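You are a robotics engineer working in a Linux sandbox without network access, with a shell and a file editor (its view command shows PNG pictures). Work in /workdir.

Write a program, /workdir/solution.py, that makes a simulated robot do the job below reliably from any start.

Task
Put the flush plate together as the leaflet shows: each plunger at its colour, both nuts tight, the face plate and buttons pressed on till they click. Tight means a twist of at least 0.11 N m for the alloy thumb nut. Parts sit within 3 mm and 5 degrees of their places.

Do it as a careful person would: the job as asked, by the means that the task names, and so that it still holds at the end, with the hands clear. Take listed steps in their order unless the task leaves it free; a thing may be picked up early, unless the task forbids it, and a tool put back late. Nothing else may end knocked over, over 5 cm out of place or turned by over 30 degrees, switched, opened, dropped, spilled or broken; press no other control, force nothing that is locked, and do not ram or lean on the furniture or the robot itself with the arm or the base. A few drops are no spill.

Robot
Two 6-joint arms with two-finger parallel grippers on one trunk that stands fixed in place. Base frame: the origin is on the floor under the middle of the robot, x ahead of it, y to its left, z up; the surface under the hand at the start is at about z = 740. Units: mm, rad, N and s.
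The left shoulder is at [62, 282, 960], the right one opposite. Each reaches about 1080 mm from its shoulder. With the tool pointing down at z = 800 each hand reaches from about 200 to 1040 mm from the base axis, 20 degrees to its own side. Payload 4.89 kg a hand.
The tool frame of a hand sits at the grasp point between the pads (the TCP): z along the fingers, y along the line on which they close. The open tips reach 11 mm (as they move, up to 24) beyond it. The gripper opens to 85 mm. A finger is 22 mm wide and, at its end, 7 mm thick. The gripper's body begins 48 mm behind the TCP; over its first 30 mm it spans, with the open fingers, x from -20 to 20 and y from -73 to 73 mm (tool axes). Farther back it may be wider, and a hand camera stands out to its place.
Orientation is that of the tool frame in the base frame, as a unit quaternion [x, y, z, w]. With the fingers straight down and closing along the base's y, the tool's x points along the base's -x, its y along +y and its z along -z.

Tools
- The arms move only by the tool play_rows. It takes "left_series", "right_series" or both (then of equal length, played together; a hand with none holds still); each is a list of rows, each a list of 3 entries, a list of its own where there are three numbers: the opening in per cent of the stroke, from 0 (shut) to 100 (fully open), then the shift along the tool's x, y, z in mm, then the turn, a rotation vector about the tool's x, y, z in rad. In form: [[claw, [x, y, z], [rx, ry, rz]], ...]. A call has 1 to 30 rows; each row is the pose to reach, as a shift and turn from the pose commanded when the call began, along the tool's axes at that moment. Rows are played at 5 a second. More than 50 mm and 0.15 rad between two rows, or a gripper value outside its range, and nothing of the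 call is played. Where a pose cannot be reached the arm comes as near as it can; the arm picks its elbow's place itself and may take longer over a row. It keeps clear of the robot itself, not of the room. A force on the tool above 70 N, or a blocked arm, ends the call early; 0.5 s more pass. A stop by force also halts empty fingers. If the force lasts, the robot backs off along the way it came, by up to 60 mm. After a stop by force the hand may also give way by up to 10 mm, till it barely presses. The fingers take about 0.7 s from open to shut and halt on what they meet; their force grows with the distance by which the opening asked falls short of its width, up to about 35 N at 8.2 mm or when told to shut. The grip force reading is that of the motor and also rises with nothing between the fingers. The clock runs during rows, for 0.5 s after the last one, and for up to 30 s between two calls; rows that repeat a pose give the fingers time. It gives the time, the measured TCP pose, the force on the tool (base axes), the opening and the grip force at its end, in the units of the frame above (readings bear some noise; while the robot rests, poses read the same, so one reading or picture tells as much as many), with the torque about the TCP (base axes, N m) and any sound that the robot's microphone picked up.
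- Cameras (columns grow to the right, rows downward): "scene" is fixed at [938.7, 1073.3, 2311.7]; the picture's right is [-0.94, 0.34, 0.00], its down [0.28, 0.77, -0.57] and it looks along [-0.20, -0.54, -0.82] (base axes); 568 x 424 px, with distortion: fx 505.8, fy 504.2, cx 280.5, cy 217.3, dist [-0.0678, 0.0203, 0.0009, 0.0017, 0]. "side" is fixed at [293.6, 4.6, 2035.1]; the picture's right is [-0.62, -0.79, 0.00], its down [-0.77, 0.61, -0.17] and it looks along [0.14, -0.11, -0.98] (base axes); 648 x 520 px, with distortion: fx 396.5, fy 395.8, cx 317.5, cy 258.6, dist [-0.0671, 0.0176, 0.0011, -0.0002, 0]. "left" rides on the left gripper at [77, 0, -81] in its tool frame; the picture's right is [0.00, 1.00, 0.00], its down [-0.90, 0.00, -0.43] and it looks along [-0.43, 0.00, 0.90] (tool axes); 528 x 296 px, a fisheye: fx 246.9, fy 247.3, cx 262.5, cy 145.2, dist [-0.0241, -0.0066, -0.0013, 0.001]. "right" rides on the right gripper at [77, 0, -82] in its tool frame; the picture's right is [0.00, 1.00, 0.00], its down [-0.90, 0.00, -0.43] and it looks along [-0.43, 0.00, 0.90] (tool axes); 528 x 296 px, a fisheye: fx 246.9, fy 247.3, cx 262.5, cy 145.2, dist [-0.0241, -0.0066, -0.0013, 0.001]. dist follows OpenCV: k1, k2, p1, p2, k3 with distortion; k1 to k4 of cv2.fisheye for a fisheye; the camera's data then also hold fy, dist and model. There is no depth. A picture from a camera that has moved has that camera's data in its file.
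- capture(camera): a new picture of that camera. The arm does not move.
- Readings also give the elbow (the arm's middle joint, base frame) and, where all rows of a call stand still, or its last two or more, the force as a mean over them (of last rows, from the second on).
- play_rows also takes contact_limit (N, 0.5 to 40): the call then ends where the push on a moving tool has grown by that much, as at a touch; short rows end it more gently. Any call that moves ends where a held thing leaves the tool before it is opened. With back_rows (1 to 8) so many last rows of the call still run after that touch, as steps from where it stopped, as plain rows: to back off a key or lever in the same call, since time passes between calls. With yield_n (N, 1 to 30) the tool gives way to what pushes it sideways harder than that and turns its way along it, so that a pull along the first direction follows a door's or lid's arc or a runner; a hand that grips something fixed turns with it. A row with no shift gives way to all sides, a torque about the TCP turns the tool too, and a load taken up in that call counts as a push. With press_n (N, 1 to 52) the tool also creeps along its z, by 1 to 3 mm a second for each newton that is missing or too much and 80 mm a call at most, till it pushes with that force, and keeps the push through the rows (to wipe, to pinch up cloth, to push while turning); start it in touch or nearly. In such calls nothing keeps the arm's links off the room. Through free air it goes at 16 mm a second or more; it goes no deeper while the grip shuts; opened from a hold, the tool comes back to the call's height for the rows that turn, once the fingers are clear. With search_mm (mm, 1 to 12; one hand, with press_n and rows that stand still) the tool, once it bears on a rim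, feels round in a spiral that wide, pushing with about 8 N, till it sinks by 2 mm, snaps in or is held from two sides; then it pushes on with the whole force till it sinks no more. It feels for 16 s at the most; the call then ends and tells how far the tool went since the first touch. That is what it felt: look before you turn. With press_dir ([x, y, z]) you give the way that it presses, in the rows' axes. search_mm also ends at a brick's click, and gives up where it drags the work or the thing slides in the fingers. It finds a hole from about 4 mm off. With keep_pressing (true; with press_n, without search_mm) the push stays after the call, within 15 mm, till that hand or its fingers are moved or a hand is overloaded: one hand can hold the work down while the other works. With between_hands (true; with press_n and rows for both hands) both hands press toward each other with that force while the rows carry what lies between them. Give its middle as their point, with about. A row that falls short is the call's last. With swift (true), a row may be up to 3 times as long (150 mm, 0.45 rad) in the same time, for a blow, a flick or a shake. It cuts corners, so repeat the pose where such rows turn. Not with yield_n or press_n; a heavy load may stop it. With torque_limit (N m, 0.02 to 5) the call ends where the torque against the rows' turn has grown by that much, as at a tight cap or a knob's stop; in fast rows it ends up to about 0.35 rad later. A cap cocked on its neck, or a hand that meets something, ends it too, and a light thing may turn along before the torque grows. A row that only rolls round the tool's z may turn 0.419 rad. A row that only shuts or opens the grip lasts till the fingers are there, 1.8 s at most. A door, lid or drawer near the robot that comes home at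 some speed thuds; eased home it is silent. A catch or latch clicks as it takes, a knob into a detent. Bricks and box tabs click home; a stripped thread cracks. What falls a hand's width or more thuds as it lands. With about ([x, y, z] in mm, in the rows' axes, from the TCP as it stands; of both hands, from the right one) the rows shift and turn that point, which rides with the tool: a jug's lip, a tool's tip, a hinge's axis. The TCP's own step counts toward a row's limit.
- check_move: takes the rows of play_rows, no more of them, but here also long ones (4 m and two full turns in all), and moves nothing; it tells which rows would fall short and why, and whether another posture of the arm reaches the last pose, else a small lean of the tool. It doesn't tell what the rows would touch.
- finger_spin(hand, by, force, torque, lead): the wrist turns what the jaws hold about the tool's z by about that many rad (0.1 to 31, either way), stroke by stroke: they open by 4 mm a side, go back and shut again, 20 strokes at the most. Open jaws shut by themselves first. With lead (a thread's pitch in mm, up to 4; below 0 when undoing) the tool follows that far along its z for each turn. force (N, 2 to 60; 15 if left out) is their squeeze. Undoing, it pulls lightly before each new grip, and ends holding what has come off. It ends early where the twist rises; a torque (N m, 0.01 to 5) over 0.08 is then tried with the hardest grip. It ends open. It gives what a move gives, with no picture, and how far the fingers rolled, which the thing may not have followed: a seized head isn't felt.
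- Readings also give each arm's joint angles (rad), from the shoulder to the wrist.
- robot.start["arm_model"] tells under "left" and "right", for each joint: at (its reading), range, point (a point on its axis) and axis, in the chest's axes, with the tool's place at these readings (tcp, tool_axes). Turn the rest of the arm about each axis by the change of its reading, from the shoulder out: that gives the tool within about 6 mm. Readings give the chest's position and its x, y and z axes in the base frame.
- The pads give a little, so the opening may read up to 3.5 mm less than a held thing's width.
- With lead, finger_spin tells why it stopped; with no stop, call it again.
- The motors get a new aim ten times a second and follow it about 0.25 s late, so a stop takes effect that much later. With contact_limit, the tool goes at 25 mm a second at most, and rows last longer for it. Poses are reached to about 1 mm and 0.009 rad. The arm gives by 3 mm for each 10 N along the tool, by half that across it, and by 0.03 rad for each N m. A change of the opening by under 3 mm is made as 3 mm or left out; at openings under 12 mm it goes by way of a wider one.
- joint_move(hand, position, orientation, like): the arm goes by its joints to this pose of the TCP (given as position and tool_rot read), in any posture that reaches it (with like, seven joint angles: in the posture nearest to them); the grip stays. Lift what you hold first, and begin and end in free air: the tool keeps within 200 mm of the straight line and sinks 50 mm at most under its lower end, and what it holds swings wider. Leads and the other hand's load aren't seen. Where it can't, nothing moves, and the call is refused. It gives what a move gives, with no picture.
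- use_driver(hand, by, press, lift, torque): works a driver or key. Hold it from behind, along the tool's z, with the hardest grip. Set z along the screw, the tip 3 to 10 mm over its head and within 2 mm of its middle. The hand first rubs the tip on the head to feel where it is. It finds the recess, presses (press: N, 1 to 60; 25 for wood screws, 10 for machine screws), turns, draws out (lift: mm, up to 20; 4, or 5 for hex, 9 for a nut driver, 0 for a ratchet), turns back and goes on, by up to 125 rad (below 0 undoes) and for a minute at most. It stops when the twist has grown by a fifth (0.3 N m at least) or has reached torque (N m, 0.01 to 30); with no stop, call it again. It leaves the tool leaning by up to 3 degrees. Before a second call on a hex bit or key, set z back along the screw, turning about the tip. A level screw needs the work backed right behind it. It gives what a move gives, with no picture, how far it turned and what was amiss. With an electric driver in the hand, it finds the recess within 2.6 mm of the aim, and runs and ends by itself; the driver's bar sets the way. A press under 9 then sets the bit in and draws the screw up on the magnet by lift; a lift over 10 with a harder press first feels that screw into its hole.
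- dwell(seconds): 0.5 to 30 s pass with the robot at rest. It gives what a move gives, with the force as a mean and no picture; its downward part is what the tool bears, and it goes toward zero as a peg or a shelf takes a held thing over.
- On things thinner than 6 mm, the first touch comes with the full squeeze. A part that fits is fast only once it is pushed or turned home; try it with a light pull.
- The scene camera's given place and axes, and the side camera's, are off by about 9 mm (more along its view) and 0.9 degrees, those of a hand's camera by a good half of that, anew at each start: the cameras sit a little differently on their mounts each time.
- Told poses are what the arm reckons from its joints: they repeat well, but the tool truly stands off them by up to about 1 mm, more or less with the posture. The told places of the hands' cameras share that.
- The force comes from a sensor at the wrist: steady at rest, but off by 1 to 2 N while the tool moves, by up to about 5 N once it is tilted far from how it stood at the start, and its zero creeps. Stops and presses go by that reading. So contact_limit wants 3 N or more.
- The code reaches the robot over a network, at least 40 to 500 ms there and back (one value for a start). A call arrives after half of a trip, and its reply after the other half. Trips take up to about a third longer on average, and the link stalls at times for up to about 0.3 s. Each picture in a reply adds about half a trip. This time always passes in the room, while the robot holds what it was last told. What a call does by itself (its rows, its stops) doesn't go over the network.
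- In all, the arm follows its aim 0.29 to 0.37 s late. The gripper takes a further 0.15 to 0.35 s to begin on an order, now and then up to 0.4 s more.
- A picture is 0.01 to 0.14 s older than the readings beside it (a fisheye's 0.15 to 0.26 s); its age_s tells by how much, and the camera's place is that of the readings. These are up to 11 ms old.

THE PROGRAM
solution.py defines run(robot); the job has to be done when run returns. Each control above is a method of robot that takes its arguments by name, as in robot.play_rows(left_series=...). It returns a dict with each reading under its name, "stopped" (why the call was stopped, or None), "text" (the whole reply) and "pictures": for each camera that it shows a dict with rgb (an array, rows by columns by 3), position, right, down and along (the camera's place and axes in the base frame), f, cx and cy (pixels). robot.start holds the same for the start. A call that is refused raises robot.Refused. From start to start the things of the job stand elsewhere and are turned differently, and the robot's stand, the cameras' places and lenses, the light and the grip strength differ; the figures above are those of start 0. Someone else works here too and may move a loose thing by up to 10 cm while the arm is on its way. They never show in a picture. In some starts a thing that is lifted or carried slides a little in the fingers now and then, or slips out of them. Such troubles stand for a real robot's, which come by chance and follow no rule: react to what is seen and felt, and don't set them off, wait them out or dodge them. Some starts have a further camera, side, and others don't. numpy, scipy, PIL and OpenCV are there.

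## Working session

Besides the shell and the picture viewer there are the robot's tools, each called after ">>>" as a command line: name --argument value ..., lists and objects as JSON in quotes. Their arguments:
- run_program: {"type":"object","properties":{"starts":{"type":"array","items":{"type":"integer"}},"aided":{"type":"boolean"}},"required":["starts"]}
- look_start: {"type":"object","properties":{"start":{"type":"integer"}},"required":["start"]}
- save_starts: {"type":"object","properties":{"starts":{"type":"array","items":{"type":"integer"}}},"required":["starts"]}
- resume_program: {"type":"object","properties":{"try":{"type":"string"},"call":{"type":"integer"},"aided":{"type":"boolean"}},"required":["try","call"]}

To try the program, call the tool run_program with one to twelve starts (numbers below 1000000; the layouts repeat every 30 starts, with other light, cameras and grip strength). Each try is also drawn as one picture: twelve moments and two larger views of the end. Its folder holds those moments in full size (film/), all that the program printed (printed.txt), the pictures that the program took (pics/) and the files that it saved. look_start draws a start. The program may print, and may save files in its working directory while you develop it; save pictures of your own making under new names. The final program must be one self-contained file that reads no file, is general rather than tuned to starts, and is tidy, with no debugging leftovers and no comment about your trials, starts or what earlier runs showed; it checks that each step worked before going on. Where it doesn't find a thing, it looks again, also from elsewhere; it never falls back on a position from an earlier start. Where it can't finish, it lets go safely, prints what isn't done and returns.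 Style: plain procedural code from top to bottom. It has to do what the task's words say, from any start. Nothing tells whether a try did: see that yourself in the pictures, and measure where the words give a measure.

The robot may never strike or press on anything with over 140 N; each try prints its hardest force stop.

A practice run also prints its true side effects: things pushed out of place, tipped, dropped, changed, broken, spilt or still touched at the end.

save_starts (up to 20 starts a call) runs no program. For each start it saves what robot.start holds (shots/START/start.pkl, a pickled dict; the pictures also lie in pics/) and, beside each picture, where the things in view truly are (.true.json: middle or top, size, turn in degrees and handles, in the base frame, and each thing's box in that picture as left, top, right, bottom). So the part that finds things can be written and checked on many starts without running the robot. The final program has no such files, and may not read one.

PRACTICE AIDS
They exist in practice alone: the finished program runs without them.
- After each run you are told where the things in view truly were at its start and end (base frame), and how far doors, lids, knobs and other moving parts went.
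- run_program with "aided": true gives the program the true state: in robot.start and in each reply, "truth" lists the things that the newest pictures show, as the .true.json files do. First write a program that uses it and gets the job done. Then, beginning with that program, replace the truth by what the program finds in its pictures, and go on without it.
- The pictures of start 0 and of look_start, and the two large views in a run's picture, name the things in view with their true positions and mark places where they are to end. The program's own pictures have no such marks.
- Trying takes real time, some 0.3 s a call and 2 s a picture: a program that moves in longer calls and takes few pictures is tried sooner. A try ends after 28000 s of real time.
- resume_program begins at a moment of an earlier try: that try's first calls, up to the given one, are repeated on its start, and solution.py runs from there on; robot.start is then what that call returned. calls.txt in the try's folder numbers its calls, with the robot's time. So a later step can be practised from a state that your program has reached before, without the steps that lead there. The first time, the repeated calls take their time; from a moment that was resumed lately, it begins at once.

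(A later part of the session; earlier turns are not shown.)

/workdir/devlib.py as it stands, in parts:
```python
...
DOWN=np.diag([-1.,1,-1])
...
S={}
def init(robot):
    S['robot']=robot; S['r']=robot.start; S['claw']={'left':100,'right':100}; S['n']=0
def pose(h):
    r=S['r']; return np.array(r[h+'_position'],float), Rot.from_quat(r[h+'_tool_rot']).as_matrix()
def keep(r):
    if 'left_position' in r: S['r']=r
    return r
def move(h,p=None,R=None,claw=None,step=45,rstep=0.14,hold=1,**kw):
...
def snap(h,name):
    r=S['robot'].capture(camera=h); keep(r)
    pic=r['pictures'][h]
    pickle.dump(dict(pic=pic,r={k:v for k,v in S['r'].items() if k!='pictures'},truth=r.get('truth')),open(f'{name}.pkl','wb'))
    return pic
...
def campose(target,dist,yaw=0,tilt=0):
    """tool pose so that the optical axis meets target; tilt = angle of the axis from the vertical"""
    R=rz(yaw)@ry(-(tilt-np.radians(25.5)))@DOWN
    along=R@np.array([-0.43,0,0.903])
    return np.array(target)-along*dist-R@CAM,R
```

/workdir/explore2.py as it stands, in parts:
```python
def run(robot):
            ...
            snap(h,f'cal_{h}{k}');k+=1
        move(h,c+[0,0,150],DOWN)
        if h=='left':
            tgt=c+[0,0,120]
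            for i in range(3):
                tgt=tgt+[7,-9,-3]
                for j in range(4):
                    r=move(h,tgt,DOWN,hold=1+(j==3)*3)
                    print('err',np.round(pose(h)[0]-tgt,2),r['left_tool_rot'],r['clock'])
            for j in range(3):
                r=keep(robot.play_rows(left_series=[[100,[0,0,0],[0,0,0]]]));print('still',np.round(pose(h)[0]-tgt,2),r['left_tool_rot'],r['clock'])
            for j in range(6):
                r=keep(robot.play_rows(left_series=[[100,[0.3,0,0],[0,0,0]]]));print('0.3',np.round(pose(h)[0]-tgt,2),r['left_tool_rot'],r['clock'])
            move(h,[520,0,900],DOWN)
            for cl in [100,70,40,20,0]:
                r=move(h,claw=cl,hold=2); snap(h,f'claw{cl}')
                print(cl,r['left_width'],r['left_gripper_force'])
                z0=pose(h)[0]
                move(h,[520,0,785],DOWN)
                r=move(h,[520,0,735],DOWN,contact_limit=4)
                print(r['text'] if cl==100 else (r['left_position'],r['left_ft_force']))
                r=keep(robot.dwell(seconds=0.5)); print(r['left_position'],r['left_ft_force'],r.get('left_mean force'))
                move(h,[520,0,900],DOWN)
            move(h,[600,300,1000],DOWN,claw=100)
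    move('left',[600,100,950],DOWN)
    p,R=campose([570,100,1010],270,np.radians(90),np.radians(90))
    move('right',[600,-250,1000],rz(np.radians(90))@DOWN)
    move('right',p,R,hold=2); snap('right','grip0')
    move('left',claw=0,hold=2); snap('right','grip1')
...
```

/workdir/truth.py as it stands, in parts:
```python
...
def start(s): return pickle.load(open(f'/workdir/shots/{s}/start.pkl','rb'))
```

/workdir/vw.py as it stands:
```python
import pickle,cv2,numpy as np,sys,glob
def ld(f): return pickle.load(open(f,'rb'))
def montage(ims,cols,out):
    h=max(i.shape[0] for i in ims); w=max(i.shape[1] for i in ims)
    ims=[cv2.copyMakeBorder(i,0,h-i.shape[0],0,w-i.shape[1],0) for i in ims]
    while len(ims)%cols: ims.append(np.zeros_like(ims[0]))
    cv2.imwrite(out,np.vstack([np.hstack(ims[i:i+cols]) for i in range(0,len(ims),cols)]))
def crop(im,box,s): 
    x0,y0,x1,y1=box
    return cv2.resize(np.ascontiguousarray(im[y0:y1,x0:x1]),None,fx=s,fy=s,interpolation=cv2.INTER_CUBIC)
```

View /workdir/v/a.png

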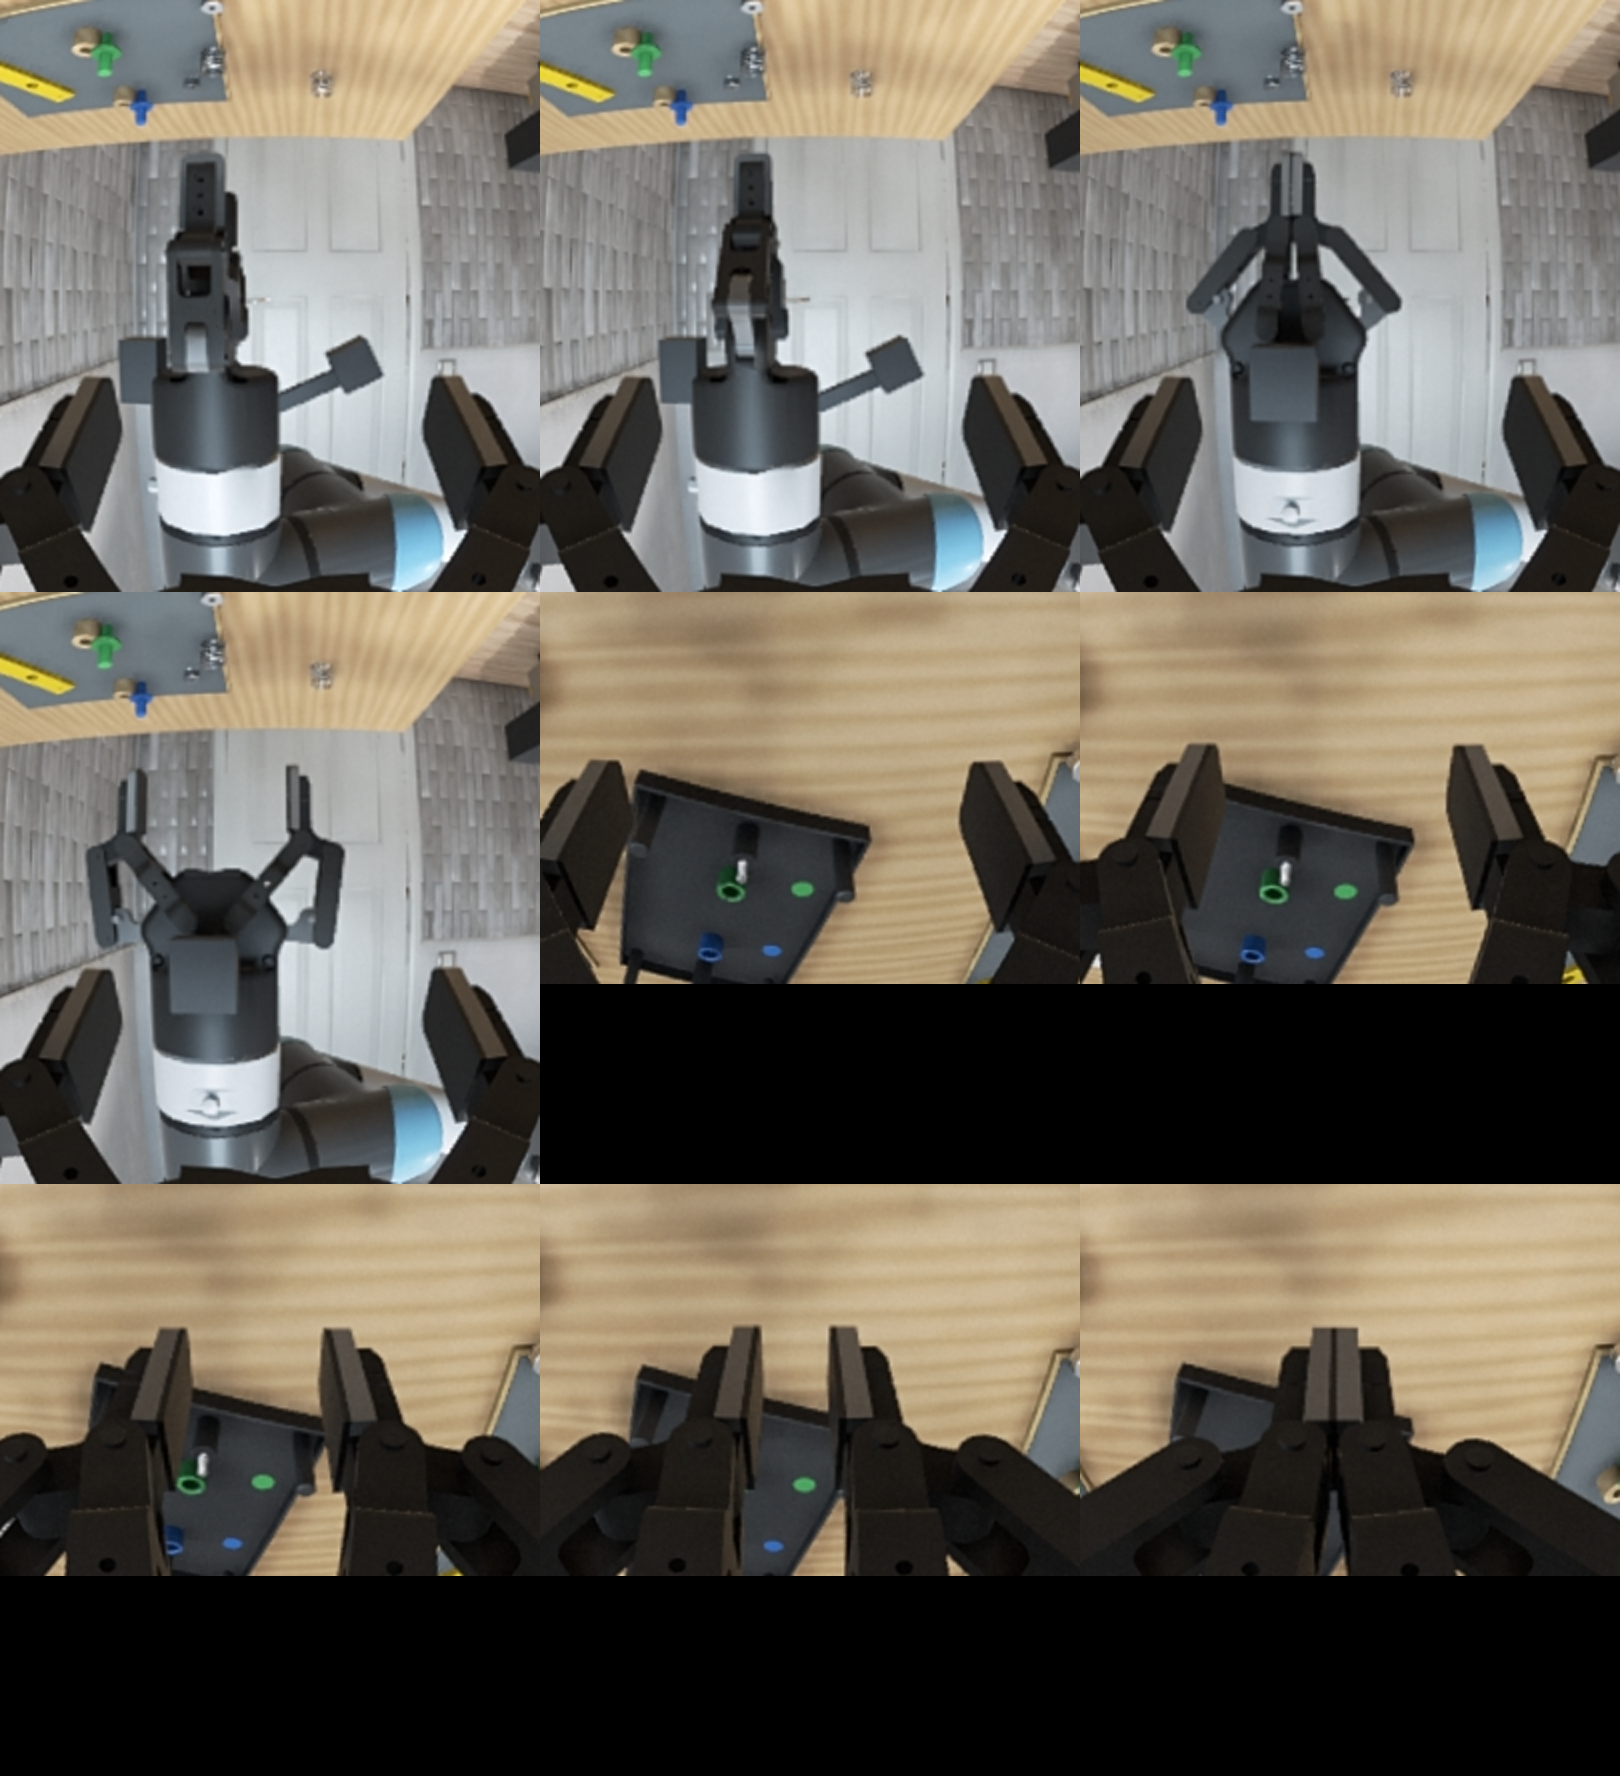

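```bash
cd /workdir; cat > geo.py <<'E'
import numpy as np, cv2
from scipy.spatial.transform import Rotation as Rot
from scipy.optimize import least_squares
from scipy.ndimage import map_coordinates
from vw import *
def rz(a): return Rot.from_euler('z',a).as_matrix()
def mkview(pic):
    R=np.array([pic['right'],pic['down'],pic['along']]).T
    return dict(pic=pic,p=np.array(pic['position'],float),R=Rot.from_matrix(R).as_matrix(),img=pic['rgb'].astype(np.float32))
def project(v,P,p=None,R=None):
    pic=v['pic']; p=v['p'] if p is None else p; R=v['R'] if R is None else R
    c=(P-p)@R; r=np.hypot(c[...,0],c[...,1])+1e-9; t=np.arctan2(r,c[...,2]); k=pic['dist']; t2=t*t
    d=t*(1+t2*(k[0]+t2*(k[1]+t2*(k[2]+t2*k[3]))))/r
    return np.stack([pic['cx']+pic['f']*d*c[...,0],pic['cy']+pic['fy']*d*c[...,1]],-1)
def rays(v,uv):
    pic=v['pic']; k=pic['dist']; uv=np.asarray(uv,float)
    x=(uv[...,0]-pic['cx'])/pic['f']; y=(uv[...,1]-pic['cy'])/pic['fy']; r=np.hypot(x,y)+1e-9; t=r.copy()
    for _ in range(6):
        t2=t*t; t=r/(1+t2*(k[0]+t2*(k[1]+t2*(k[2]+t2*k[3]))))
    return np.stack([np.sin(t)*x/r,np.sin(t)*y/r,np.cos(t)],-1)@v['R'].T
def onplane(v,uv,z):
    d=rays(v,uv); return v['p']+d*((z-v['p'][2])/d[...,2])[...,None]
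def ortho(v,c,yaw,z,half,res):
    xs=np.arange(-half[0],half[0],res); ys=np.arange(half[1],-half[1],-res)
    X,Y=np.meshgrid(xs,ys); P=np.stack([X,Y,0*X],-1)@rz(yaw).T+[c[0],c[1],z]
    uv=project(v,P).astype(np.float32)
    return cv2.remap(v['img'],uv[...,0],uv[...,1],cv2.INTER_CUBIC)
def sample(v,uv):
    sh=uv.shape[:-1]; u=uv.reshape(-1,2)
    return np.stack([map_coordinates(v['img'][...,c],[u[:,1],u[:,0]],order=1,mode='nearest') for c in range(3)],-1).reshape(*sh,3)
def edge_search(v,P,Tn,w):
    uv=project(v,P); t=project(v,P+0.1*Tn)-uv; t/=np.linalg.norm(t,axis=1)[:,None]+1e-12
    n=np.stack([t[:,1],-t[:,0]],1); s=np.arange(-w-1,w+1.01,0.25)
    I=sum(sample(v,uv[:,None]+s[None,:,None]*n[:,None]+k*t[:,None]) for k in (-0.7,0,0.7))/3
    g=np.linalg.norm(I[:,6:]-I[:,:-6],axis=2); s=s[3:-3]
    i=np.clip(g.argmax(1),2,len(s)-3); a=np.arange(len(P))
    gm,g0,gp=g[a,i-2],g[a,i],g[a,i+2]; den=gm-2*g0+gp
    off=s[i]+0.5*np.where(den<-1e-3,0.5*(gm-gp)/np.minimum(den,-1e-3),0)
    ok=(g0>8)&(g0>=gm)&(g0>=gp)&(uv[:,0]>3)&(uv[:,0]<524)&(uv[:,1]>3)&(uv[:,1]<292)
    return uv+off[:,None]*n,n,ok,g0
def circle(c,r,n=32):
    a=np.arange(n)*2*np.pi/n
    return np.array(c)+r*np.stack([np.cos(a),np.sin(a),0*a],1),np.stack([-np.sin(a),np.cos(a),0*a],1)
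E
cat > t1.py <<'E'
from geo import *
R='runs/004_start28/'
ims=[]
for k in [0,2,3,6,7,10]:
    v=mkview(ld(R+f'cal_left{k}.pkl')['pic'])
    o=ortho(v,[756,-59],np.radians(163),746,(130,90),0.5)
    o=np.clip(255*(np.clip(o,0,255)/255)**0.6,0,255).astype(np.uint8)[:,:,::-1].copy()
    for x in range(-120,121,20): cv2.line(o,(int((x+130)*2),0),(int((x+130)*2),8),(0,0,255))
    ims.append(o)
montage(ims,3,'v/a.png')
E
python3 t1.py
```

```text
(no output)
```

View /workdir/v/a.png

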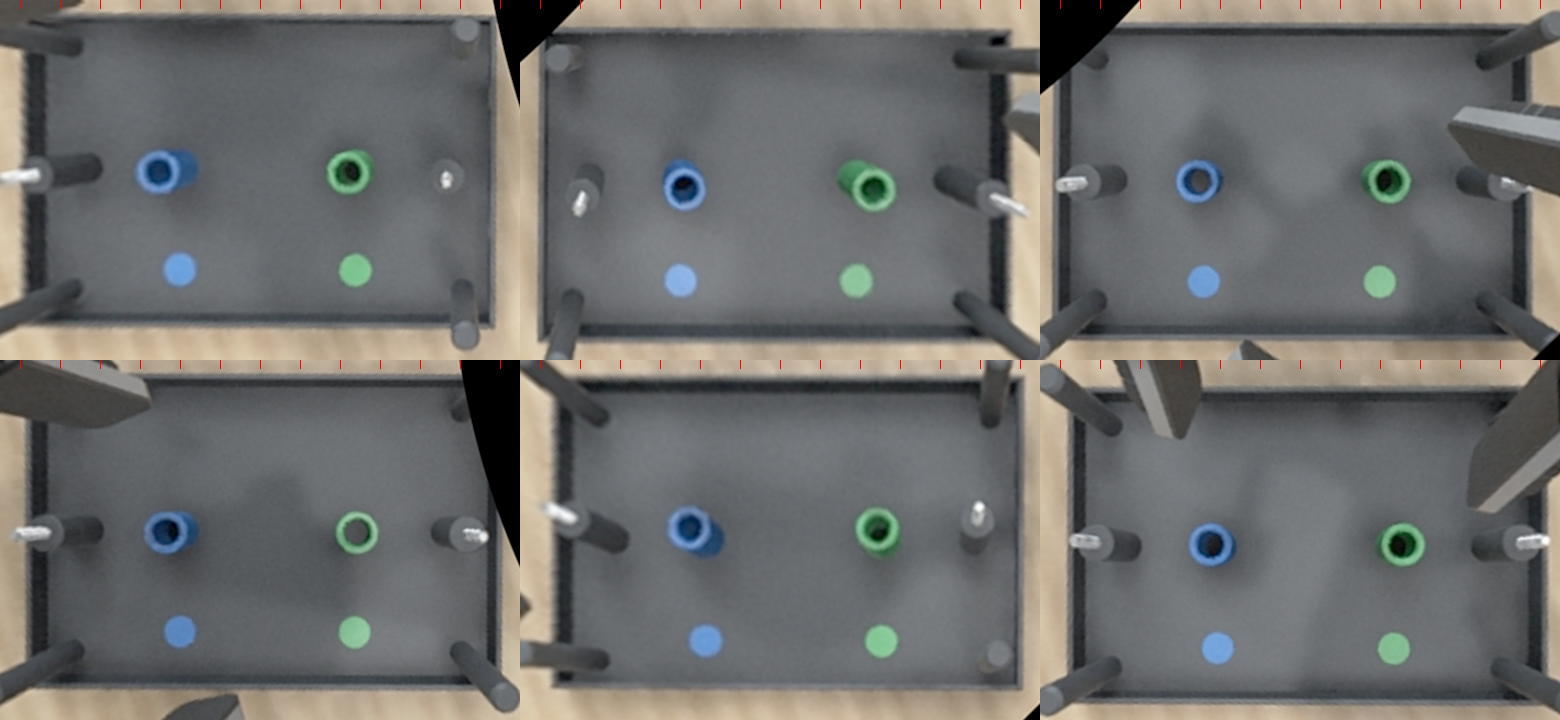

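```bash
cd /workdir; cat > t2.py <<'E'
from geo import *
R='runs/004_start28/'
def blobs(v):
    a=v['img']; r,g,b=a[...,0],a[...,1],a[...,2]
    out={}
    for nm,m in (('b',(b-r)/(b+r+20)>0.25),('g',(g-np.maximum(r,b))/(g+20)>0.22)):
        n,lab,st,ce=cv2.connectedComponentsWithStats(m.astype(np.uint8))
        out[nm]=[ce[i] for i in range(1,n) if st[i,4]>40]
    return out
res={}
for h in ['left','right']:
    views=[]
    for k in range(12):
        d=ld(R+f'cal_{h}{k}.pkl'); v=mkview(d['pic']); v['tp']=np.array(d['r'][h+'_position']); v['tR']=Rot.from_quat(d['r'][h+'_tool_rot']).as_matrix(); views.append(v)
    F=lambda x,P:(np.array(P)@rz(x[3]).T+x[:3])
    x0=np.array([756,-59,740,np.radians(163)])
    obs=[]
    for i,v in enumerate(views):
        bl=blobs(v)
        for nm,sx in (('b',-1),('g',1)):
            uv=project(v,F(x0,[sx*44,-50,6]))
            c=min(bl[nm],key=lambda c:np.linalg.norm(c-uv))
            if np.linalg.norm(c-uv)<15:
                Pc=onplane(v,c,746)
                for it in range(3):
                    P,T=circle(Pc,8,40); q,n,ok,g=edge_search(v,P,T,2.5)
                    Q=onplane(v,q[ok],746); A=np.c_[2*Q[:,:2]-2*Pc[:2],np.ones(len(Q))]; s=np.linalg.lstsq(A,((Q[:,:2]-Pc[:2])**2).sum(1),rcond=None)[0]
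                    Pc=Pc+[s[0],s[1],0]; rad=np.sqrt(s[2]+s[0]**2+s[1]**2)
                sd=np.std(np.linalg.norm(Q[:,:2]-Pc[:2],axis=1))
                if sd<0.3: obs.append((i,sx,project(v,Pc)))
                #print(i,nm,rad,sd)
    Rc0=np.mean([Rot.from_matrix(v['tR'].T@v['R']).as_rotvec() for v in views],0); Rc0=Rot.from_rotvec(Rc0).as_matrix()
    pc0=np.mean([v['tR'].T@(v['p']-v['tp']) for v in views],0)
    for mode in ['cam','tcp','mix']:
        def cam(v,x):
            dR=Rot.from_rotvec(x[7:10]).as_matrix()
            tR=v['R']@Rc0.T
            if mode=='cam': return v['p']+tR@x[4:7],v['R']@dR
            if mode=='tcp': return v['tp']+v['tR']@(pc0+x[4:7]),v['tR']@Rc0@dR
            return v['tp']+tR@(pc0+x[4:7]),v['R']@dR
        def f(x):
            return np.concatenate([project(views[i],F(x,[sx*x[10],-50,6]),*cam(views[i],x))-uv for i,sx,uv in obs])
        s=least_squares(f,np.r_[x0,np.zeros(6),44])
        print(h,mode,len(obs),'rms',np.sqrt(np.mean(s.fun**2)).round(3),np.round(s.x,4).tolist())
        cov=np.linalg.inv(s.jac.T@s.jac)*np.mean(s.fun**2); print('   sd',np.round(np.sqrt(np.diag(cov)),4).tolist())
        res[h,mode]=(s.x,[cam(v,s.x) for v in views])
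        if mode!='tcp': print(np.round(s.fun.reshape(-1,2).T,2))
    print(pc0)
pickle.dump(res,open('/tmp/cal28.pkl','wb'))
E
python3 t2.py
```

```text
left cam 24 rms 0.22 [755.9441, -57.6414, 737.0173, 2.8346, -2.3433, 1.4202, -2.637, 0.0001, 0.01, 0.0099, 45.0285]
   sd [0.1184, 0.2847, 0.2386, 0.0041, 0.5131, 0.3496, 1.0573, 0.0015, 0.0016, 0.0038, 0.2582]
[[ 0.   -0.04  0.16  0.04  0.11  0.17  0.11  0.41  0.09  0.13 -0.01  0.14
  -0.38 -0.53 -0.23 -0.05  0.06  0.58 -0.05 -0.17 -0.45 -0.33  0.08  0.15]
 [-0.03 -0.13  0.21 -0.09  0.04  0.01 -0.23 -0.27  0.26 -0.07  0.03 -0.09
   0.61  0.28  0.01 -0.05 -0.01  0.04 -0.1  -0.27  0.05 -0.07 -0.05 -0.09]]
left tcp 24 rms 0.239 [756.6213, -57.0584, 737.9308, 2.856, -1.9672, 0.7273, -3.188, -0.0022, 0.0152, -0.0107, 44.987]
   sd [0.1235, 0.3108, 0.2583, 0.0044, 0.5571, 0.379, 1.1476, 0.0016, 0.0017, 0.0041, 0.2803]
left mix 24 rms 0.209 [756.6917, -56.9482, 738.1217, 2.8475, -2.0611, 1.2041, -3.5297, -0.0015, 0.0128, -0.0026, 45.0254]
   sd [0.1098, 0.2714, 0.2259, 0.0038, 0.4876, 0.3321, 1.0042, 0.0014, 0.0015, 0.0036, 0.2452]
[[ 0.18  0.17  0.21  0.11 -0.06 -0.    0.29  0.52  0.03  0.   -0.04  0.
  -0.43 -0.52 -0.23 -0.12 -0.03  0.12  0.04  0.02 -0.17 -0.14 -0.03  0.06]
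 [ 0.07  0.05  0.05 -0.13  0.06  0.03  0.09 -0.2   0.04  0.07 -0.08 -0.04
   0.7   0.35  0.05 -0.04 -0.06 -0.16  0.15 -0.06 -0.26 -0.39 -0.13 -0.16]]
[ 77.03269461  -0.19105782 -80.28745731]
right cam 24 rms 0.122 [758.383, -57.2313, 739.6, 2.8417, 6.2168, -0.681, -14.9569, 0.0121, -0.0057, 0.0083, 44.9987]
   sd [0.0676, 0.1653, 0.1284, 0.0023, 0.2991, 0.1831, 0.6484, 0.0007, 0.0008, 0.0022, 0.1493]
[[ 0.18  0.16  0.12  0.09  0.1   0.07  0.04  0.24  0.   -0.07  0.01  0.02
  -0.22 -0.12 -0.13 -0.09 -0.21 -0.01  0.13 -0.03  0.03 -0.19 -0.01 -0.12]
 [ 0.17  0.25  0.02 -0.03 -0.08  0.1   0.11 -0.16  0.   -0.04 -0.1   0.09
   0.15  0.1   0.12  0.01 -0.13  0.1  -0.17 -0.26 -0.09 -0.06 -0.05 -0.04]]
right tcp 24 rms 0.135 [757.175, -57.498, 738.9796, 2.8537, 6.1233, -1.0856, -14.9236, 0.0142, -0.0042, -0.0038, 45.0237]
   sd [0.0735, 0.1845, 0.1425, 0.0025, 0.3313, 0.204, 0.7229, 0.0008, 0.0009, 0.0024, 0.1662]
right mix 24 rms 0.109 [757.2225, -57.4578, 739.2358, 2.8451, 6.4463, -0.6499, -14.8024, 0.0125, -0.0063, 0.0045, 45.009]
   sd [0.06, 0.1478, 0.1144, 0.002, 0.2669, 0.1633, 0.5797, 0.0006, 0.0007, 0.0019, 0.1334]
[[ 0.03 -0.02  0.03  0.05  0.19  0.12  0.03  0.13  0.01 -0.02 -0.02 -0.09
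  -0.05  0.04 -0.15 -0.12 -0.02 -0.03  0.05 -0.11  0.04 -0.08  0.03 -0.03]
 [ 0.01  0.03  0.22  0.23 -0.09  0.11  0.03 -0.25 -0.01  0.06 -0.21 -0.07
   0.09  0.12  0.04 -0.06  0.06  0.15 -0.21 -0.29  0.03  0.01 -0.02  0.02]]
[ 75.062503     0.08558013 -78.02324612]
```

```bash
cd /workdir; cat > t3.py <<'E'
from geo import *
R='runs/004_start28/'
res=pickle.load(open('/tmp/cal28.pkl','rb'))
views=[]
for h in ['left','right']:
    x,cams=res[h,'mix']
    for k in range(12):
        v=mkview(ld(R+f'cal_{h}{k}.pkl')['pic']); p,Rc=cams[k]
        v['p']=(p-x[:3])@rz(x[3]); v['R']=rz(x[3]).T@Rc; views.append(v)   # frame coords, dots at z=6
def fit(name,x0,edges,ws=(3,2,1.5,1.5)):
    x=np.array(x0,float)
    for w in ws:
        ob=[]
        for v in views:
            P,T=edges(x,v['p']); q,n,ok,g=edge_search(v,P,T,w); ob.append((v,q,n,ok))
        def f(x): return np.concatenate([((project(v,edges(x,v['p'])[0])-q)*n).sum(1)[ok] for v,q,n,ok in ob])
        s=least_squares(f,x,loss='cauchy',f_scale=0.4); x=s.x
    print(name,np.round(x,2),'med',np.median(abs(s.fun)).round(2),len(s.fun))
    return x
def arc(c,r,eye,a0,a1,n=12):
    b=np.arctan2(eye[1]-c[1],eye[0]-c[0]); a=b+np.radians(np.linspace(a0,a1,n))
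    return np.array(c)+r*np.stack([np.cos(a),np.sin(a),0*a],1),np.stack([-np.sin(a),np.cos(a),0*a],1)
def sil(c,r,z0,z1,eye,n=6):
    d=np.hypot(eye[0]-c[0],eye[1]-c[1]); b=np.arctan2(eye[1]-c[1],eye[0]-c[0]); s=np.arccos(min(1,r/d))
    P=[[c[0]+r*np.cos(b+k*s),c[1]+r*np.sin(b+k*s),z] for k in(-1,1) for z in np.linspace(z0,z1,n)]
    return np.array(P),np.tile([0,0,1.],(len(P),1))
def cat(*e): return np.vstack([a for a,b in e]),np.vstack([b for a,b in e])
if __name__=='__main__':
  for sx in(-1,1):
    fit('dot x y z r',[sx*45,-50,6,8],lambda x,e:circle(x[:3],x[3]))
    fit('sleeve x y ztop ro ri',[sx*45,0,22,10,6.5],lambda x,e:cat(circle(x[:3],x[3]),circle(x[:3],x[4])))
    fit('sleeve foot x y z r',[sx*45,0,6,10],lambda x,e:arc(x[:3],x[3],e,-80,80))
    fit('stud post x y ztop r',[sx*91,0,36,7],lambda x,e:cat(arc(x[:3],x[3],e,-100,100),sil(x,x[3],12,32,e)),ws=(4,3,2,2,1.5,1.5))
    fit('stud x y ztop r',[sx*91,0,55,3],lambda x,e:cat(arc(x[:3],x[3]*.4,e,170,190,3),sil(x,x[3],40,50,e)),ws=(4,3,2,2,1.5,1.5))
    for sy in(-1,1):
        fit('post',[sx*102,sy*63,55,6],lambda x,e:cat(circle(x[:3],x[3]),sil(x,x[3],20,50,e)),ws=(4,3,2,2,1.5,1.5))
E
python3 t3.py
```

```text
dot x y z r [-45.05 -50.     5.98   7.99] med 0.11 768
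sleeve x y ztop ro ri [-45.01   2.19  22.89   9.76   6.39] med 0.21 1509
sleeve foot x y z r [-45.13   2.     5.82   9.58] med 0.16 234
stud post x y ztop r [-92.27   2.15  34.99   7.77] med 0.26 514
stud x y ztop r [-91.86   2.27  53.46   2.32] med 0.39 311
post [-100.07  -60.01   54.95    5.96] med 0.21 827
post [-99.9   64.13  55.05   5.92] med 0.27 688
dot x y z r [ 45.01 -49.98   6.02   7.99] med 0.13 768
sleeve x y ztop ro ri [44.96  2.12 23.    9.71  6.56] med 0.18 1515
sleeve foot x y z r [44.99  2.    5.49  9.47] med 0.19 239
stud post x y ztop r [91.99  2.13 35.33  7.63] med 0.32 517
stud x y ztop r [91.77  1.99 53.04  2.49] med 0.36 321
post [100.05 -60.06  54.88   5.97] med 0.21 794
post [100.04  64.    54.92   5.97] med 0.26 680/workdir/t3.py:24: RuntimeWarning: invalid value encountered in arccos
  d=np.hypot(eye[0]-c[0],eye[1]-c[1]); b=np.arctan2(eye[1]-c[1],eye[0]-c[0]); s=np.arccos(min(1,r/d))
```

```bash
cd /workdir; cat > explore3.py <<'E'
C={}
def ori(h):
    return pose(h)[1]
def cm(h,p,R,n=None,hold=0,tag='',**kw):
    p0,R0=C[h]; p=np.array(p,float)
    d=R0.T@(p-p0); w=Rot.from_matrix(R0.T@R).as_rotvec()
    n=n or max(1,int(np.ceil(max(np.linalg.norm(d)/45,np.linalg.norm(w)/0.14))))
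    rows=[[S['claw'][h],list(map(float,d*k/n)),list(map(float,w*k/n))] for k in range(1,n+1)]
    rows+=[rows[-1]]*hold
    r=keep(S['robot'].play_rows(**{h+'_series':rows},**kw)); C[h]=(p,R)
    pm,Rm=pose(h)
    print(tag,'step',np.round(p-p0,1),'n',n,'err',np.round(pm-p,2),np.round(Rot.from_matrix(Rm@R.T).as_rotvec()*1000,1),r['clock'],r[h+'_joint angles'])
    return r
def run(robot):
    init(robot); S['truth']=robot.start['truth']
    h='left'; C[h]=pose(h); rng=np.random.default_rng(0)
    c=np.array([720,0,880.])
    cm(h,c,DOWN)
    for i in range(8): cm(h,c+rng.uniform(-30,30,3),rz(rng.uniform(-.2,.2))@DOWN,hold=i%2*3,tag='big')
    for i in range(3):
        cm(h,c+rng.uniform(-30,30,3),DOWN,tag='away'); cm(h,c,DOWN,tag='back')
    for i in range(1,9): cm(h,c+[0.25*i,0,0],DOWN,tag='x')
    for i in range(1,9): cm(h,c+[2,0.25*i,0],DOWN,tag='y')
    for i in range(1,7): cm(h,c+[2,2,-1*i],DOWN,tag='z')
    for i in range(1,7): cm(h,c+[2,2,-6],rz(0.004*i)@DOWN,tag='yaw')
    for i in range(1,7): cm(h,c+[2,2,-6-3*i],rz(0.024+0.004*i)@DOWN,tag='yaw+z')
    for i in range(1,5): cm(h,c+[2,2,-24-8*i],DOWN,n=8,tag='slow',contact_limit=4)
    move(h,[650,250,950],DOWN)
    for nm in ['green plunger','retaining bar','return spring','thumb nut']:
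        t=T(nm)[-1]; c=np.array(t['centre'])
        for i,(yw,tl,d) in enumerate([(0,10,170),(0,55,140),(90,55,140),(90,25,160),(-90,25,160),(-90,55,140)]):
            p,R=campose(c,d+(40 if 'bar' in nm else 0),np.radians(yw),np.radians(tl))
            move(h,p,R,hold=2); snap(h,nm.replace(' ','_')+f'{i}')
        move(h,c+[0,0,130],DOWN)
    move(h,[600,300,1000],DOWN); h='right'
    for nm in ['face plate','large flush','small flush']:
        t=T(nm)[-1]; c=np.array(t['centre'])
        for i,(yw,tl,d) in enumerate([(0,10,170),(0,55,140),(90,55,140),(90,25,160),(-90,25,160),(-90,55,140)]):
            p,R=campose(c,d+(60 if 'face' in nm else 0),np.radians(yw),np.radians(tl))
            move(h,p,R,hold=2); snap(h,nm.replace(' ','_')+f'{i}')
        move(h,c+[0,0,130],DOWN)
E
cat devlib.py explore3.py > solution.py
```

```text
(no output)
```

>>> run_program --starts '[28]' --aided true

```text
start 28: the program ran to its end; ended at 214 s after 146 calls; force stops 0; side effects: none; picture: runs/005_start28/film.png
truly, at the start (base frame, mm): mounting frame middle [756.0, -59.0, 767.0], turned 163.0 degrees; retaining bar middle [867.0, 271.0, 753.0], turned -65.0 degrees; return spring middle [502.0, 371.0, 753.0], turned -102.0 degrees; blue plunger middle [725.0, 382.0, 772.0], turned -155.0 degrees; return spring middle [625.0, 290.0, 762.0], turned 43.0 degrees; green plunger middle [725.0, 233.0, 772.0], turned 4.0 degrees; face plate middle [793.0, -347.0, 755.0], turned -84.0 degrees; alloy thumb nut middle [658.0, 360.0, 754.0], turned -17.0 degrees; large flush button middle [556.0, -193.0, 750.0], turned 135.0 degrees; alloy thumb nut middle [616.0, 186.0, 754.0], turned -45.0 degrees; small flush button middle [640.0, -471.0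, 759.0], turned 5.0 degrees; flush plate fittings board middle [744.0, -352.0, 744.0], turned -84.0 degrees; flush plate parts board middle [765.0, 300.0, 755.0], turned -91.0 degrees
truly, at the end (base frame, mm): mounting frame middle [756.0, -59.0, 767.0], turned 163.0 degrees; retaining bar middle [867.0, 271.0, 753.0], turned -65.0 degrees; return spring middle [502.0, 371.0, 753.0], turned -102.0 degrees; blue plunger middle [725.0, 382.0, 772.0], turned -155.0 degrees; return spring middle [625.0, 290.0, 762.0], turned 43.0 degrees; green plunger middle [725.0, 233.0, 772.0], turned 4.0 degrees; face plate middle [793.0, -347.0, 755.0], turned -84.0 degrees; alloy thumb nut middle [658.0, 360.0, 754.0], turned -17.0 degrees; large flush button middle [556.0, -193.0, 750.0], turned 135.0 degrees; alloy thumb nut middle [616.0, 186.0, 754.0], turned -45.0 degrees; small flush button middle [640.0, -471.0, 759.0], turned 5.0 degrees; flush plate fittings board middle [744.0, -352.0, 744.0], turned -84.0 degrees; flush plate parts board middle [765.0, 300.0, 755.0], turned -91.0 degrees
, 0.0, 1.129, 1.923, 1.571, 0.391]
z step [ 0.  0. -1.] n 1 err [-0.2 -0.5  0.3] [0. 0. 0.] 35.1 [0.391, 0.796, 0.0, 1.129, 1.925, 1.571, 0.391]
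z step [ 0.  0. -1.] n 1 err [-0.2 -0.3  0.1] [0. 0. 0.] 36.1 [0.391, 0.798, 0.0, 1.131, 1.927, 1.571, 0.391]
z step [ 0.  0. -1.] n 1 err [-0.4 -0.3  0.2] [0. 0. 0.] 37.0 [0.391, 0.798, 0.0, 1.131, 1.93, 1.571, 0.393]
z step [ 0.  0. -1.] n 1 err [-0.4 -0.2  0. ] [0. 0. 0.] 37.9 [0.391, 0.799, 0.0, 1.133, 1.932, 1.571, 0.393]
z step [ 0.  0. -1.] n 1 err [-0.4 -0.3  0. ] [0. 0. 0.] 38.9 [0.391, 0.799, 0.0, 1.134, 1.934, 1.571, 0.393]
z step [ 0.  0. -1.] n 1 err [-0.4 -0.4  0.1] [0. 0. 0.] 39.8 [0.391, 0.801, 0.0, 1.134, 1.936, 1.571, 0.393]
yaw step [0. 0. 0.] n 1 err [-0.4 -0.4  0.1] [ 0.  0. -4.] 40.7 [0.391, 0.801, 0.0, 1.134, 1.936, 1.571, 0.393]
yaw step [0. 0. 0.] n 1 err [-0.4 -0.4  0.1] [ 0.  0. -0.] 41.6 [0.391, 0.801, 0.0, 1.134, 1.936, 1.571, 0.4]
yaw step [0. 0. 0.] n 1 err [-0.4 -0.4  0.1] [ 0.  0. -4.] 42.6 [0.391, 0.801, 0.0, 1.134, 1.936, 1.571, 0.401]
yaw step [0. 0. 0.] n 1 err [-0.4 -0.4  0.1] [0. 0. 2.] 43.6 [0.391, 0.801, 0.0, 1.134, 1.936, 1.571, 0.41]
yaw step [0. 0. 0.] n 1 err [-0.4 -0.4  0.2] [ 0.  0. -2.] 44.5 [0.391, 0.801, 0.0, 1.134, 1.936, 1.571, 0.41]
yaw step [0. 0. 0.] n 1 err [-0.4 -0.4  0.2] [0. 0. 2.] 45.4 [0.391, 0.801, 0.0, 1.134, 1.936, 1.571, 0.419]
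yaw+z step [ 0.  0. -3.] n 1 err [-0.4 -0.4 -0.1] [ 0.  0. -2.] 46.4 [0.391, 0.803, 0.0, 1.138, 1.941, 1.571, 0.419]
yaw+z step [ 0.  0. -3.] n 1 err [-0.4 -0.4 -0.1] [0. 0. 2.] 47.3 [0.391, 0.806, 0.0, 1.14, 1.946, 1.571, 0.426]
yaw+z step [ 0.  0. -3.] n 1 err [-0.4 -0.3 -0.3] [ 0.  0. -2.] 48.2 [0.391, 0.81, 0.0, 1.143, 1.953, 1.571, 0.428]
yaw+z step [ 0.  0. -3.] n 1 err [-0.2 -0.6 -0.5] [0. 0. 4.] 49.1 [0.393, 0.813, 0.0, 1.147, 1.96, 1.571, 0.435]
yaw+z step [ 0.  0. -3.] n 1 err [-0.2 -0.5 -0.6] [ 0.  0. -0.] 50.1 [0.393, 0.815, 0.0, 1.15, 1.965, 1.571, 0.436]
yaw+z step [ 0.  0. -3.] n 1 err [-0.4 -0.4  0.5] [ 0.  0. -4.] 51.0 [0.393, 0.819, 0.0, 1.152, 1.969, 1.571, 0.436]
slow step [ 0.  0. -8.] n 8 err [-0.3 -0.3  0.1] [0. 2. 4.] 53.3 [0.393, 0.827, 0.0, 1.159, 1.983, 1.571, 0.394]
slow step [ 0.  0. -8.] n 8 err [ 0.  -0.6 -0.2] [0. 2. 4.] 55.6 [0.393, 0.836, 0.0, 1.164, 1.998, 1.571, 0.394]
slow step [ 0.  0. -8.] n 8 err [-0.5 -0.6 -0.4] [0. 2. 4.] 58.0 [0.393, 0.845, 0.0, 1.171, 2.014, 1.571, 0.394]
slow step [ 0.  0. -8.] n 8 err [-0.2 -0.4 -0.2] [0. 2. 4.] 60.3 [0.393, 0.853, 0.0, 1.176, 2.028, 1.571, 0.394]
```

```bash
cd /workdir; cut -c1-170 runs/005_start28/printed.txt | head -42
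```

```text
 step [ 154.3 -237.9 -167.3] n 8 err [-1.1  0.1 -0.9] [4. 4. 0.] 2.3 [0.394, 0.796, 0.0, 1.129, 1.92, 1.573, 0.396]
big step [  8.2 -13.8 -27.5] n 2 err [-0.92 -0.19 -0.16] [2.2 1.8 5.2] 3.4 [0.407, 0.855, 0.0, 1.091, 1.944, 1.571, 0.218]
big step [10.6 38.6 33.9] n 3 err [0.1  0.23 0.  ] [ 0.   0.  -1.8] 5.3 [0.356, 0.796, 0.0, 1.11, 1.906, 1.571, 0.447]
big step [-16.2   1.3  12.6] n 3 err [-0.02 -0.2   0.25] [-2.2 -1.8  2.6] 6.7 [0.361, 0.747, 0.0, 1.162, 1.911, 1.571, 0.164]
big step [ 18.8 -54.1  -5.2] n 2 err [-0.14 -0.02  0.02] [ 0.   0.  -0.3] 8.4 [0.417, 0.871, 0.0, 0.953, 1.824, 1.571, 0.286]
big step [  0.3  30.5 -25.8] n 1 err [-0.09  0.31 -0.08] [ 0.   2.  -1.1] 9.3 [0.38, 0.848, 0.0, 1.063, 1.909, 1.571, 0.349]
big step [-50.1 -25.   22.3] n 2 err [-0.1  -0.26 -0.04] [0.  0.  1.1] 11.0 [0.436, 0.757, 0.0, 1.169, 1.927, 1.571, 0.496]
big step [35.2 15.6 19.6] n 1 err [-0.42  0.08 -0.03] [ 0.   0.  -4.1] 12.0 [0.4, 0.794, 0.0, 1.052, 1.845, 1.571, 0.588]
big step [  4.2  16.  -18.5] n 2 err [-0.13  0.37  0.39] [ 0.   0.  -1.6] 13.7 [0.379, 0.794, 0.0, 1.098, 1.892, 1.571, 0.332]
away step [-33.    4.3  -9.8] n 1 err [-0.41  0.51 -0.22] [ 0. -2.  0.] 14.7 [0.389, 0.73, 0.0, 1.244, 1.976, 1.571, 0.389]
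back step [ 21.9 -13.3  -1.5] n 1 err [-0.4 -0.1  0.2] [2. 2. 0.] 15.6 [0.394, 0.794, 0.0, 1.129, 1.922, 1.571, 0.394]
away step [-11.4  -0.8  23.4] n 1 err [-0.51  0.25 -0.27] [0. 0. 0.] 16.5 [0.401, 0.749, 0.0, 1.148, 1.899, 1.571, 0.401]
back step [ 11.4   0.8 -23.4] n 1 err [ 0.1 -0.  -0.1] [0. 2. 0.] 17.4 [0.394, 0.794, 0.0, 1.129, 1.923, 1.571, 0.394]
away step [26.  -8.5  4.3] n 1 err [-0.04 -0.07  0.01] [2. 2. 0.] 18.3 [0.393, 0.86, 0.0, 0.997, 1.855, 1.571, 0.393]
back step [-26.    8.5  -4.3] n 1 err [0.  0.3 0. ] [ 0. -2.  0.] 19.2 [0.394, 0.792, 0.0, 1.133, 1.927, 1.571, 0.394]
x step [0.2 0.  0. ] n 1 err [-0.25  0.2   0.1 ] [0. 0. 0.] 20.2 [0.394, 0.794, 0.0, 1.131, 1.925, 1.571, 0.394]
x step [0.2 0.  0. ] n 1 err [-0.5  0.2  0.1] [0. 0. 0.] 21.1 [0.394, 0.794, 0.0, 1.131, 1.925, 1.571, 0.394]
x step [0.2 0.  0. ] n 1 err [-0.75  0.2   0.1 ] [0. 0. 0.] 22.0 [0.394, 0.794, 0.0, 1.131, 1.925, 1.571, 0.394]
x step [0.2 0.  0. ] n 1 err [ 0.  -0.1  0.1] [0. 0. 0.] 22.9 [0.394, 0.796, 0.0, 1.126, 1.922, 1.571, 0.394]
x step [0.2 0.  0. ] n 1 err [-0.25 -0.1   0.1 ] [0. 0. 0.] 23.9 [0.394, 0.796, 0.0, 1.126, 1.922, 1.571, 0.394]
x step [0.2 0.  0. ] n 1 err [-0.5 -0.1  0.1] [0. 0. 0.] 24.8 [0.394, 0.796, 0.0, 1.126, 1.922, 1.571, 0.394]
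x step [0.2 0.  0. ] n 1 err [-0.75 -0.1   0.1 ] [0. 0. 0.] 25.7 [0.394, 0.796, 0.0, 1.126, 1.922, 1.571, 0.394]
x step [0.2 0.  0. ] n 1 err [-1.  -0.1  0.1] [0. 0. 0.] 26.7 [0.394, 0.796, 0.0, 1.126, 1.922, 1.571, 0.394]
y step [0.  0.2 0. ] n 1 err [-1.   -0.35  0.1 ] [0. 0. 0.] 27.6 [0.394, 0.796, 0.0, 1.126, 1.922, 1.571, 0.394]
y step [0.  0.2 0. ] n 1 err [-0.7  0.4  0.2] [0. 0. 0.] 28.5 [0.393, 0.796, 0.0, 1.127, 1.923, 1.571, 0.393]
y step [0.  0.2 0. ] n 1 err [-0.7   0.15  0.2 ] [0. 0. 0.] 29.4 [0.393, 0.796, 0.0, 1.127, 1.923, 1.571, 0.393]
y step [0.  0.2 0. ] n 1 err [-0.7 -0.1  0.2] [0. 0. 0.] 30.4 [0.393, 0.796, 0.0, 1.127, 1.923, 1.571, 0.393]
y step [0.  0.2 0. ] n 1 err [-0.7  -0.35  0.2 ] [0. 0. 0.] 31.3 [0.393, 0.796, 0.0, 1.127, 1.923, 1.571, 0.393]
y step [0.  0.2 0. ] n 1 err [-0.7 -0.6  0.2] [0. 0. 0.] 32.3 [0.393, 0.796, 0.0, 1.127, 1.923, 1.571, 0.393]
y step [0.  0.2 0. ] n 1 err [-0.1  -0.05  0.1 ] [0. 0. 0.] 33.2 [0.391, 0.796, 0.0, 1.129, 1.923, 1.571, 0.391]
y step [0.  0.2 0. ] n 1 err [-0.1 -0.3  0.1] [0. 0. 0.] 34.1 [0.391, 0.796, 0.0, 1.129, 1.923, 1.571, 0.391]
z step [ 0.  0. -1.] n 1 err [-0.2 -0.5  0.3] [0. 0. 0.] 35.1 [0.391, 0.796, 0.0, 1.129, 1.925, 1.571, 0.391]
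z step [ 0.  0. -1.] n 1 err [-0.2 -0.3  0.1] [0. 0. 0.] 36.1 [0.391, 0.798, 0.0, 1.131, 1.927, 1.571, 0.391]
z step [ 0.  0. -1.] n 1 err [-0.4 -0.3  0.2] [0. 0. 0.] 37.0 [0.391, 0.798, 0.0, 1.131, 1.93, 1.571, 0.393]
z step [ 0.  0. -1.] n 1 err [-0.4 -0.2  0. ] [0. 0. 0.] 37.9 [0.391, 0.799, 0.0, 1.133, 1.932, 1.571, 0.393]
z step [ 0.  0. -1.] n 1 err [-0.4 -0.3  0. ] [0. 0. 0.] 38.9 [0.391, 0.799, 0.0, 1.134, 1.934, 1.571, 0.393]
z step [ 0.  0. -1.] n 1 err [-0.4 -0.4  0.1] [0. 0. 0.] 39.8 [0.391, 0.801, 0.0, 1.134, 1.936, 1.571, 0.393]
yaw step [0. 0. 0.] n 1 err [-0.4 -0.4  0.1] [ 0.  0. -4.] 40.7 [0.391, 0.801, 0.0, 1.134, 1.936, 1.571, 0.393]
yaw step [0. 0. 0.] n 1 err [-0.4 -0.4  0.1] [ 0.  0. -0.] 41.6 [0.391, 0.801, 0.0, 1.134, 1.936, 1.571, 0.4]
yaw step [0. 0. 0.] n 1 err [-0.4 -0.4  0.1] [ 0.  0. -4.] 42.6 [0.391, 0.801, 0.0, 1.134, 1.936, 1.571, 0.401]
yaw step [0. 0. 0.] n 1 err [-0.4 -0.4  0.1] [0. 0. 2.] 43.6 [0.391, 0.801, 0.0, 1.134, 1.936, 1.571, 0.41]
yaw step [0. 0. 0.] n 1 err [-0.4 -0.4  0.2] [ 0.  0. -2.] 44.5 [0.391, 0.801, 0.0, 1.134, 1.936, 1.571, 0.41]
```

```bash
cd /workdir; cat > t4.py <<'E'
import t3
from t3 import *
R='runs/005_start28/'
PC={'left':np.array([77.03,-0.19,-80.29]),'right':np.array([75.06,0.086,-78.02])}
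RC0=Rot.from_rotvec([-0.3491,-0.3491,1.5443]).as_matrix()
def load(nm,h):
    x=res[h,'mix'][0]; out=[]
    for k in range(6):
        d=ld(R+f'{nm}{k}.pkl'); v=mkview(d['pic']); tR=v['R']@RC0.T
        v['p']=np.array(d['r'][h+'_position'])+tR@(PC[h]+x[4:7]); v['R']=v['R']@Rot.from_rotvec(x[7:10]).as_matrix(); out.append(v)
    t3.views[:]=out
    return out
def line(a,b,n=12):
    a=np.array(a,float);b=np.array(b,float); s=np.linspace(.08,.92,n)[:,None]
    return a+(b-a)*s,np.tile((b-a)/np.linalg.norm(b-a),(n,1))
def rect(hx,hy,z): return cat(line([-hx,-hy,z],[hx,-hy,z]),line([-hx,hy,z],[hx,hy,z]),line([-hx,-hy,z],[-hx,hy,z]),line([hx,-hy,z],[hx,hy,z]))
def tf(e,x): return e[0]@rz(x[3]).T+x[:3],e[1]@rz(x[3]).T
W=(5,4,3,2,1.5,1.5)
if __name__=='__main__':
  load('green_plunger','left')
  x=fit('plunger top',[725,234,794,6.5],lambda x,e:circle(x[:3],x[3]),W)
  fit('collar top',[725,234,771,15],lambda x,e:arc(x[:3],x[3],e,60,120),W)
  fit('collar top',[725,234,771,15],lambda x,e:cat(arc(x[:3],x[3],e,100,150),arc(x[:3],x[3],e,-150,-100)),W)
  fit('collar bottom',[725,234,767,15],lambda x,e:arc(x[:3],x[3],e,-80,80),W)
  fit('upper stem',[725,234,771,6.5],lambda x,e:cat(sil(x,x[3],780,792,e),arc(x[:3],x[3],e,-60,60)),W)
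  fit('lower stem',[725,234,748,6],lambda x,e:cat(sil(x,x[3],750,755,e),arc(x[:3],x[3],e,-60,60)),W)
  load('retaining_bar','left')
  fit('bar x y z yaw hx hy x1 r1 x2 r2',[867,272,756,np.radians(-65),104,16,45,8,92,3.3],lambda x,e:tf(cat(rect(x[4],x[5],0),*[circle([s*x[6],0,0],x[7]) for s in(-1,1)],*[circle([s*x[8],0,0],x[9],12) for s in(-1,1)]),x),W)
  load('thumb_nut','left')
  fit('nut',[616,187,759,10,2.5],lambda x,e:cat(circle(x[:3],x[3]),circle(x[:3],x[4],12)),W)
  load('face_plate','right')
  fit('plate x y z yaw hx hy xa ra xb rb',[794,-346,760,np.radians(-84),122,82.5,-45,31,45,23],lambda x,e:tf(cat(rect(x[4],x[5],0),circle([x[6],0,0],x[7]),circle([x[8],0,0],x[9])),x),W)
  load('large_flush','right')
  fit('large',[557,-192,759,28],lambda x,e:circle(x[:3],x[3]),W)
  ims=[]
  for nm,h in [('green_plunger','left'),('return_spring','left'),('thumb_nut','left'),('large_flush','right'),('small_flush','right')]:
    vs=load(nm,h)
    for k in (0,1,2,5): ims.append(crop(vs[k]['pic']['rgb'][:,:,::-1],(203,90,323,200),3))
  montage(ims,4,'v/a.png')
E
python3 t4.py 2>&1 | grep -v Warn
```

```text
plunger top [724.13 233.2  795.     5.89] med 0.3 172
collar top [725.23 233.11 772.55  15.12] med 0.21 70
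collar top [725.25 232.82 772.75  14.81] med 0.19 137
collar bottom [725.24 232.7  771.53  14.89] med 0.33 62
upper stem [724.63 232.95 773.22   6.8 ] med 0.41 141
lower stem [725.89 232.93 750.25   5.91] med 0.36 88
bar x y z yaw hx hy x1 r1 x2 r2 [866.61 271.   756.46  -1.13 104.08  16.04  45.05   7.62  92.11   3.12] med 0.18 807
nut [615.52 186.37 759.69   9.78   2.64] med 0.26 258
plate x y z yaw hx hy xa ra xb rb [ 793.63 -346.7   761.53   -1.47  121.77   82.38  -44.86   29.64   44.98
   21.74] med 0.19 655
large [ 556.54 -192.99  760.57   27.51] med 0.23 175
```

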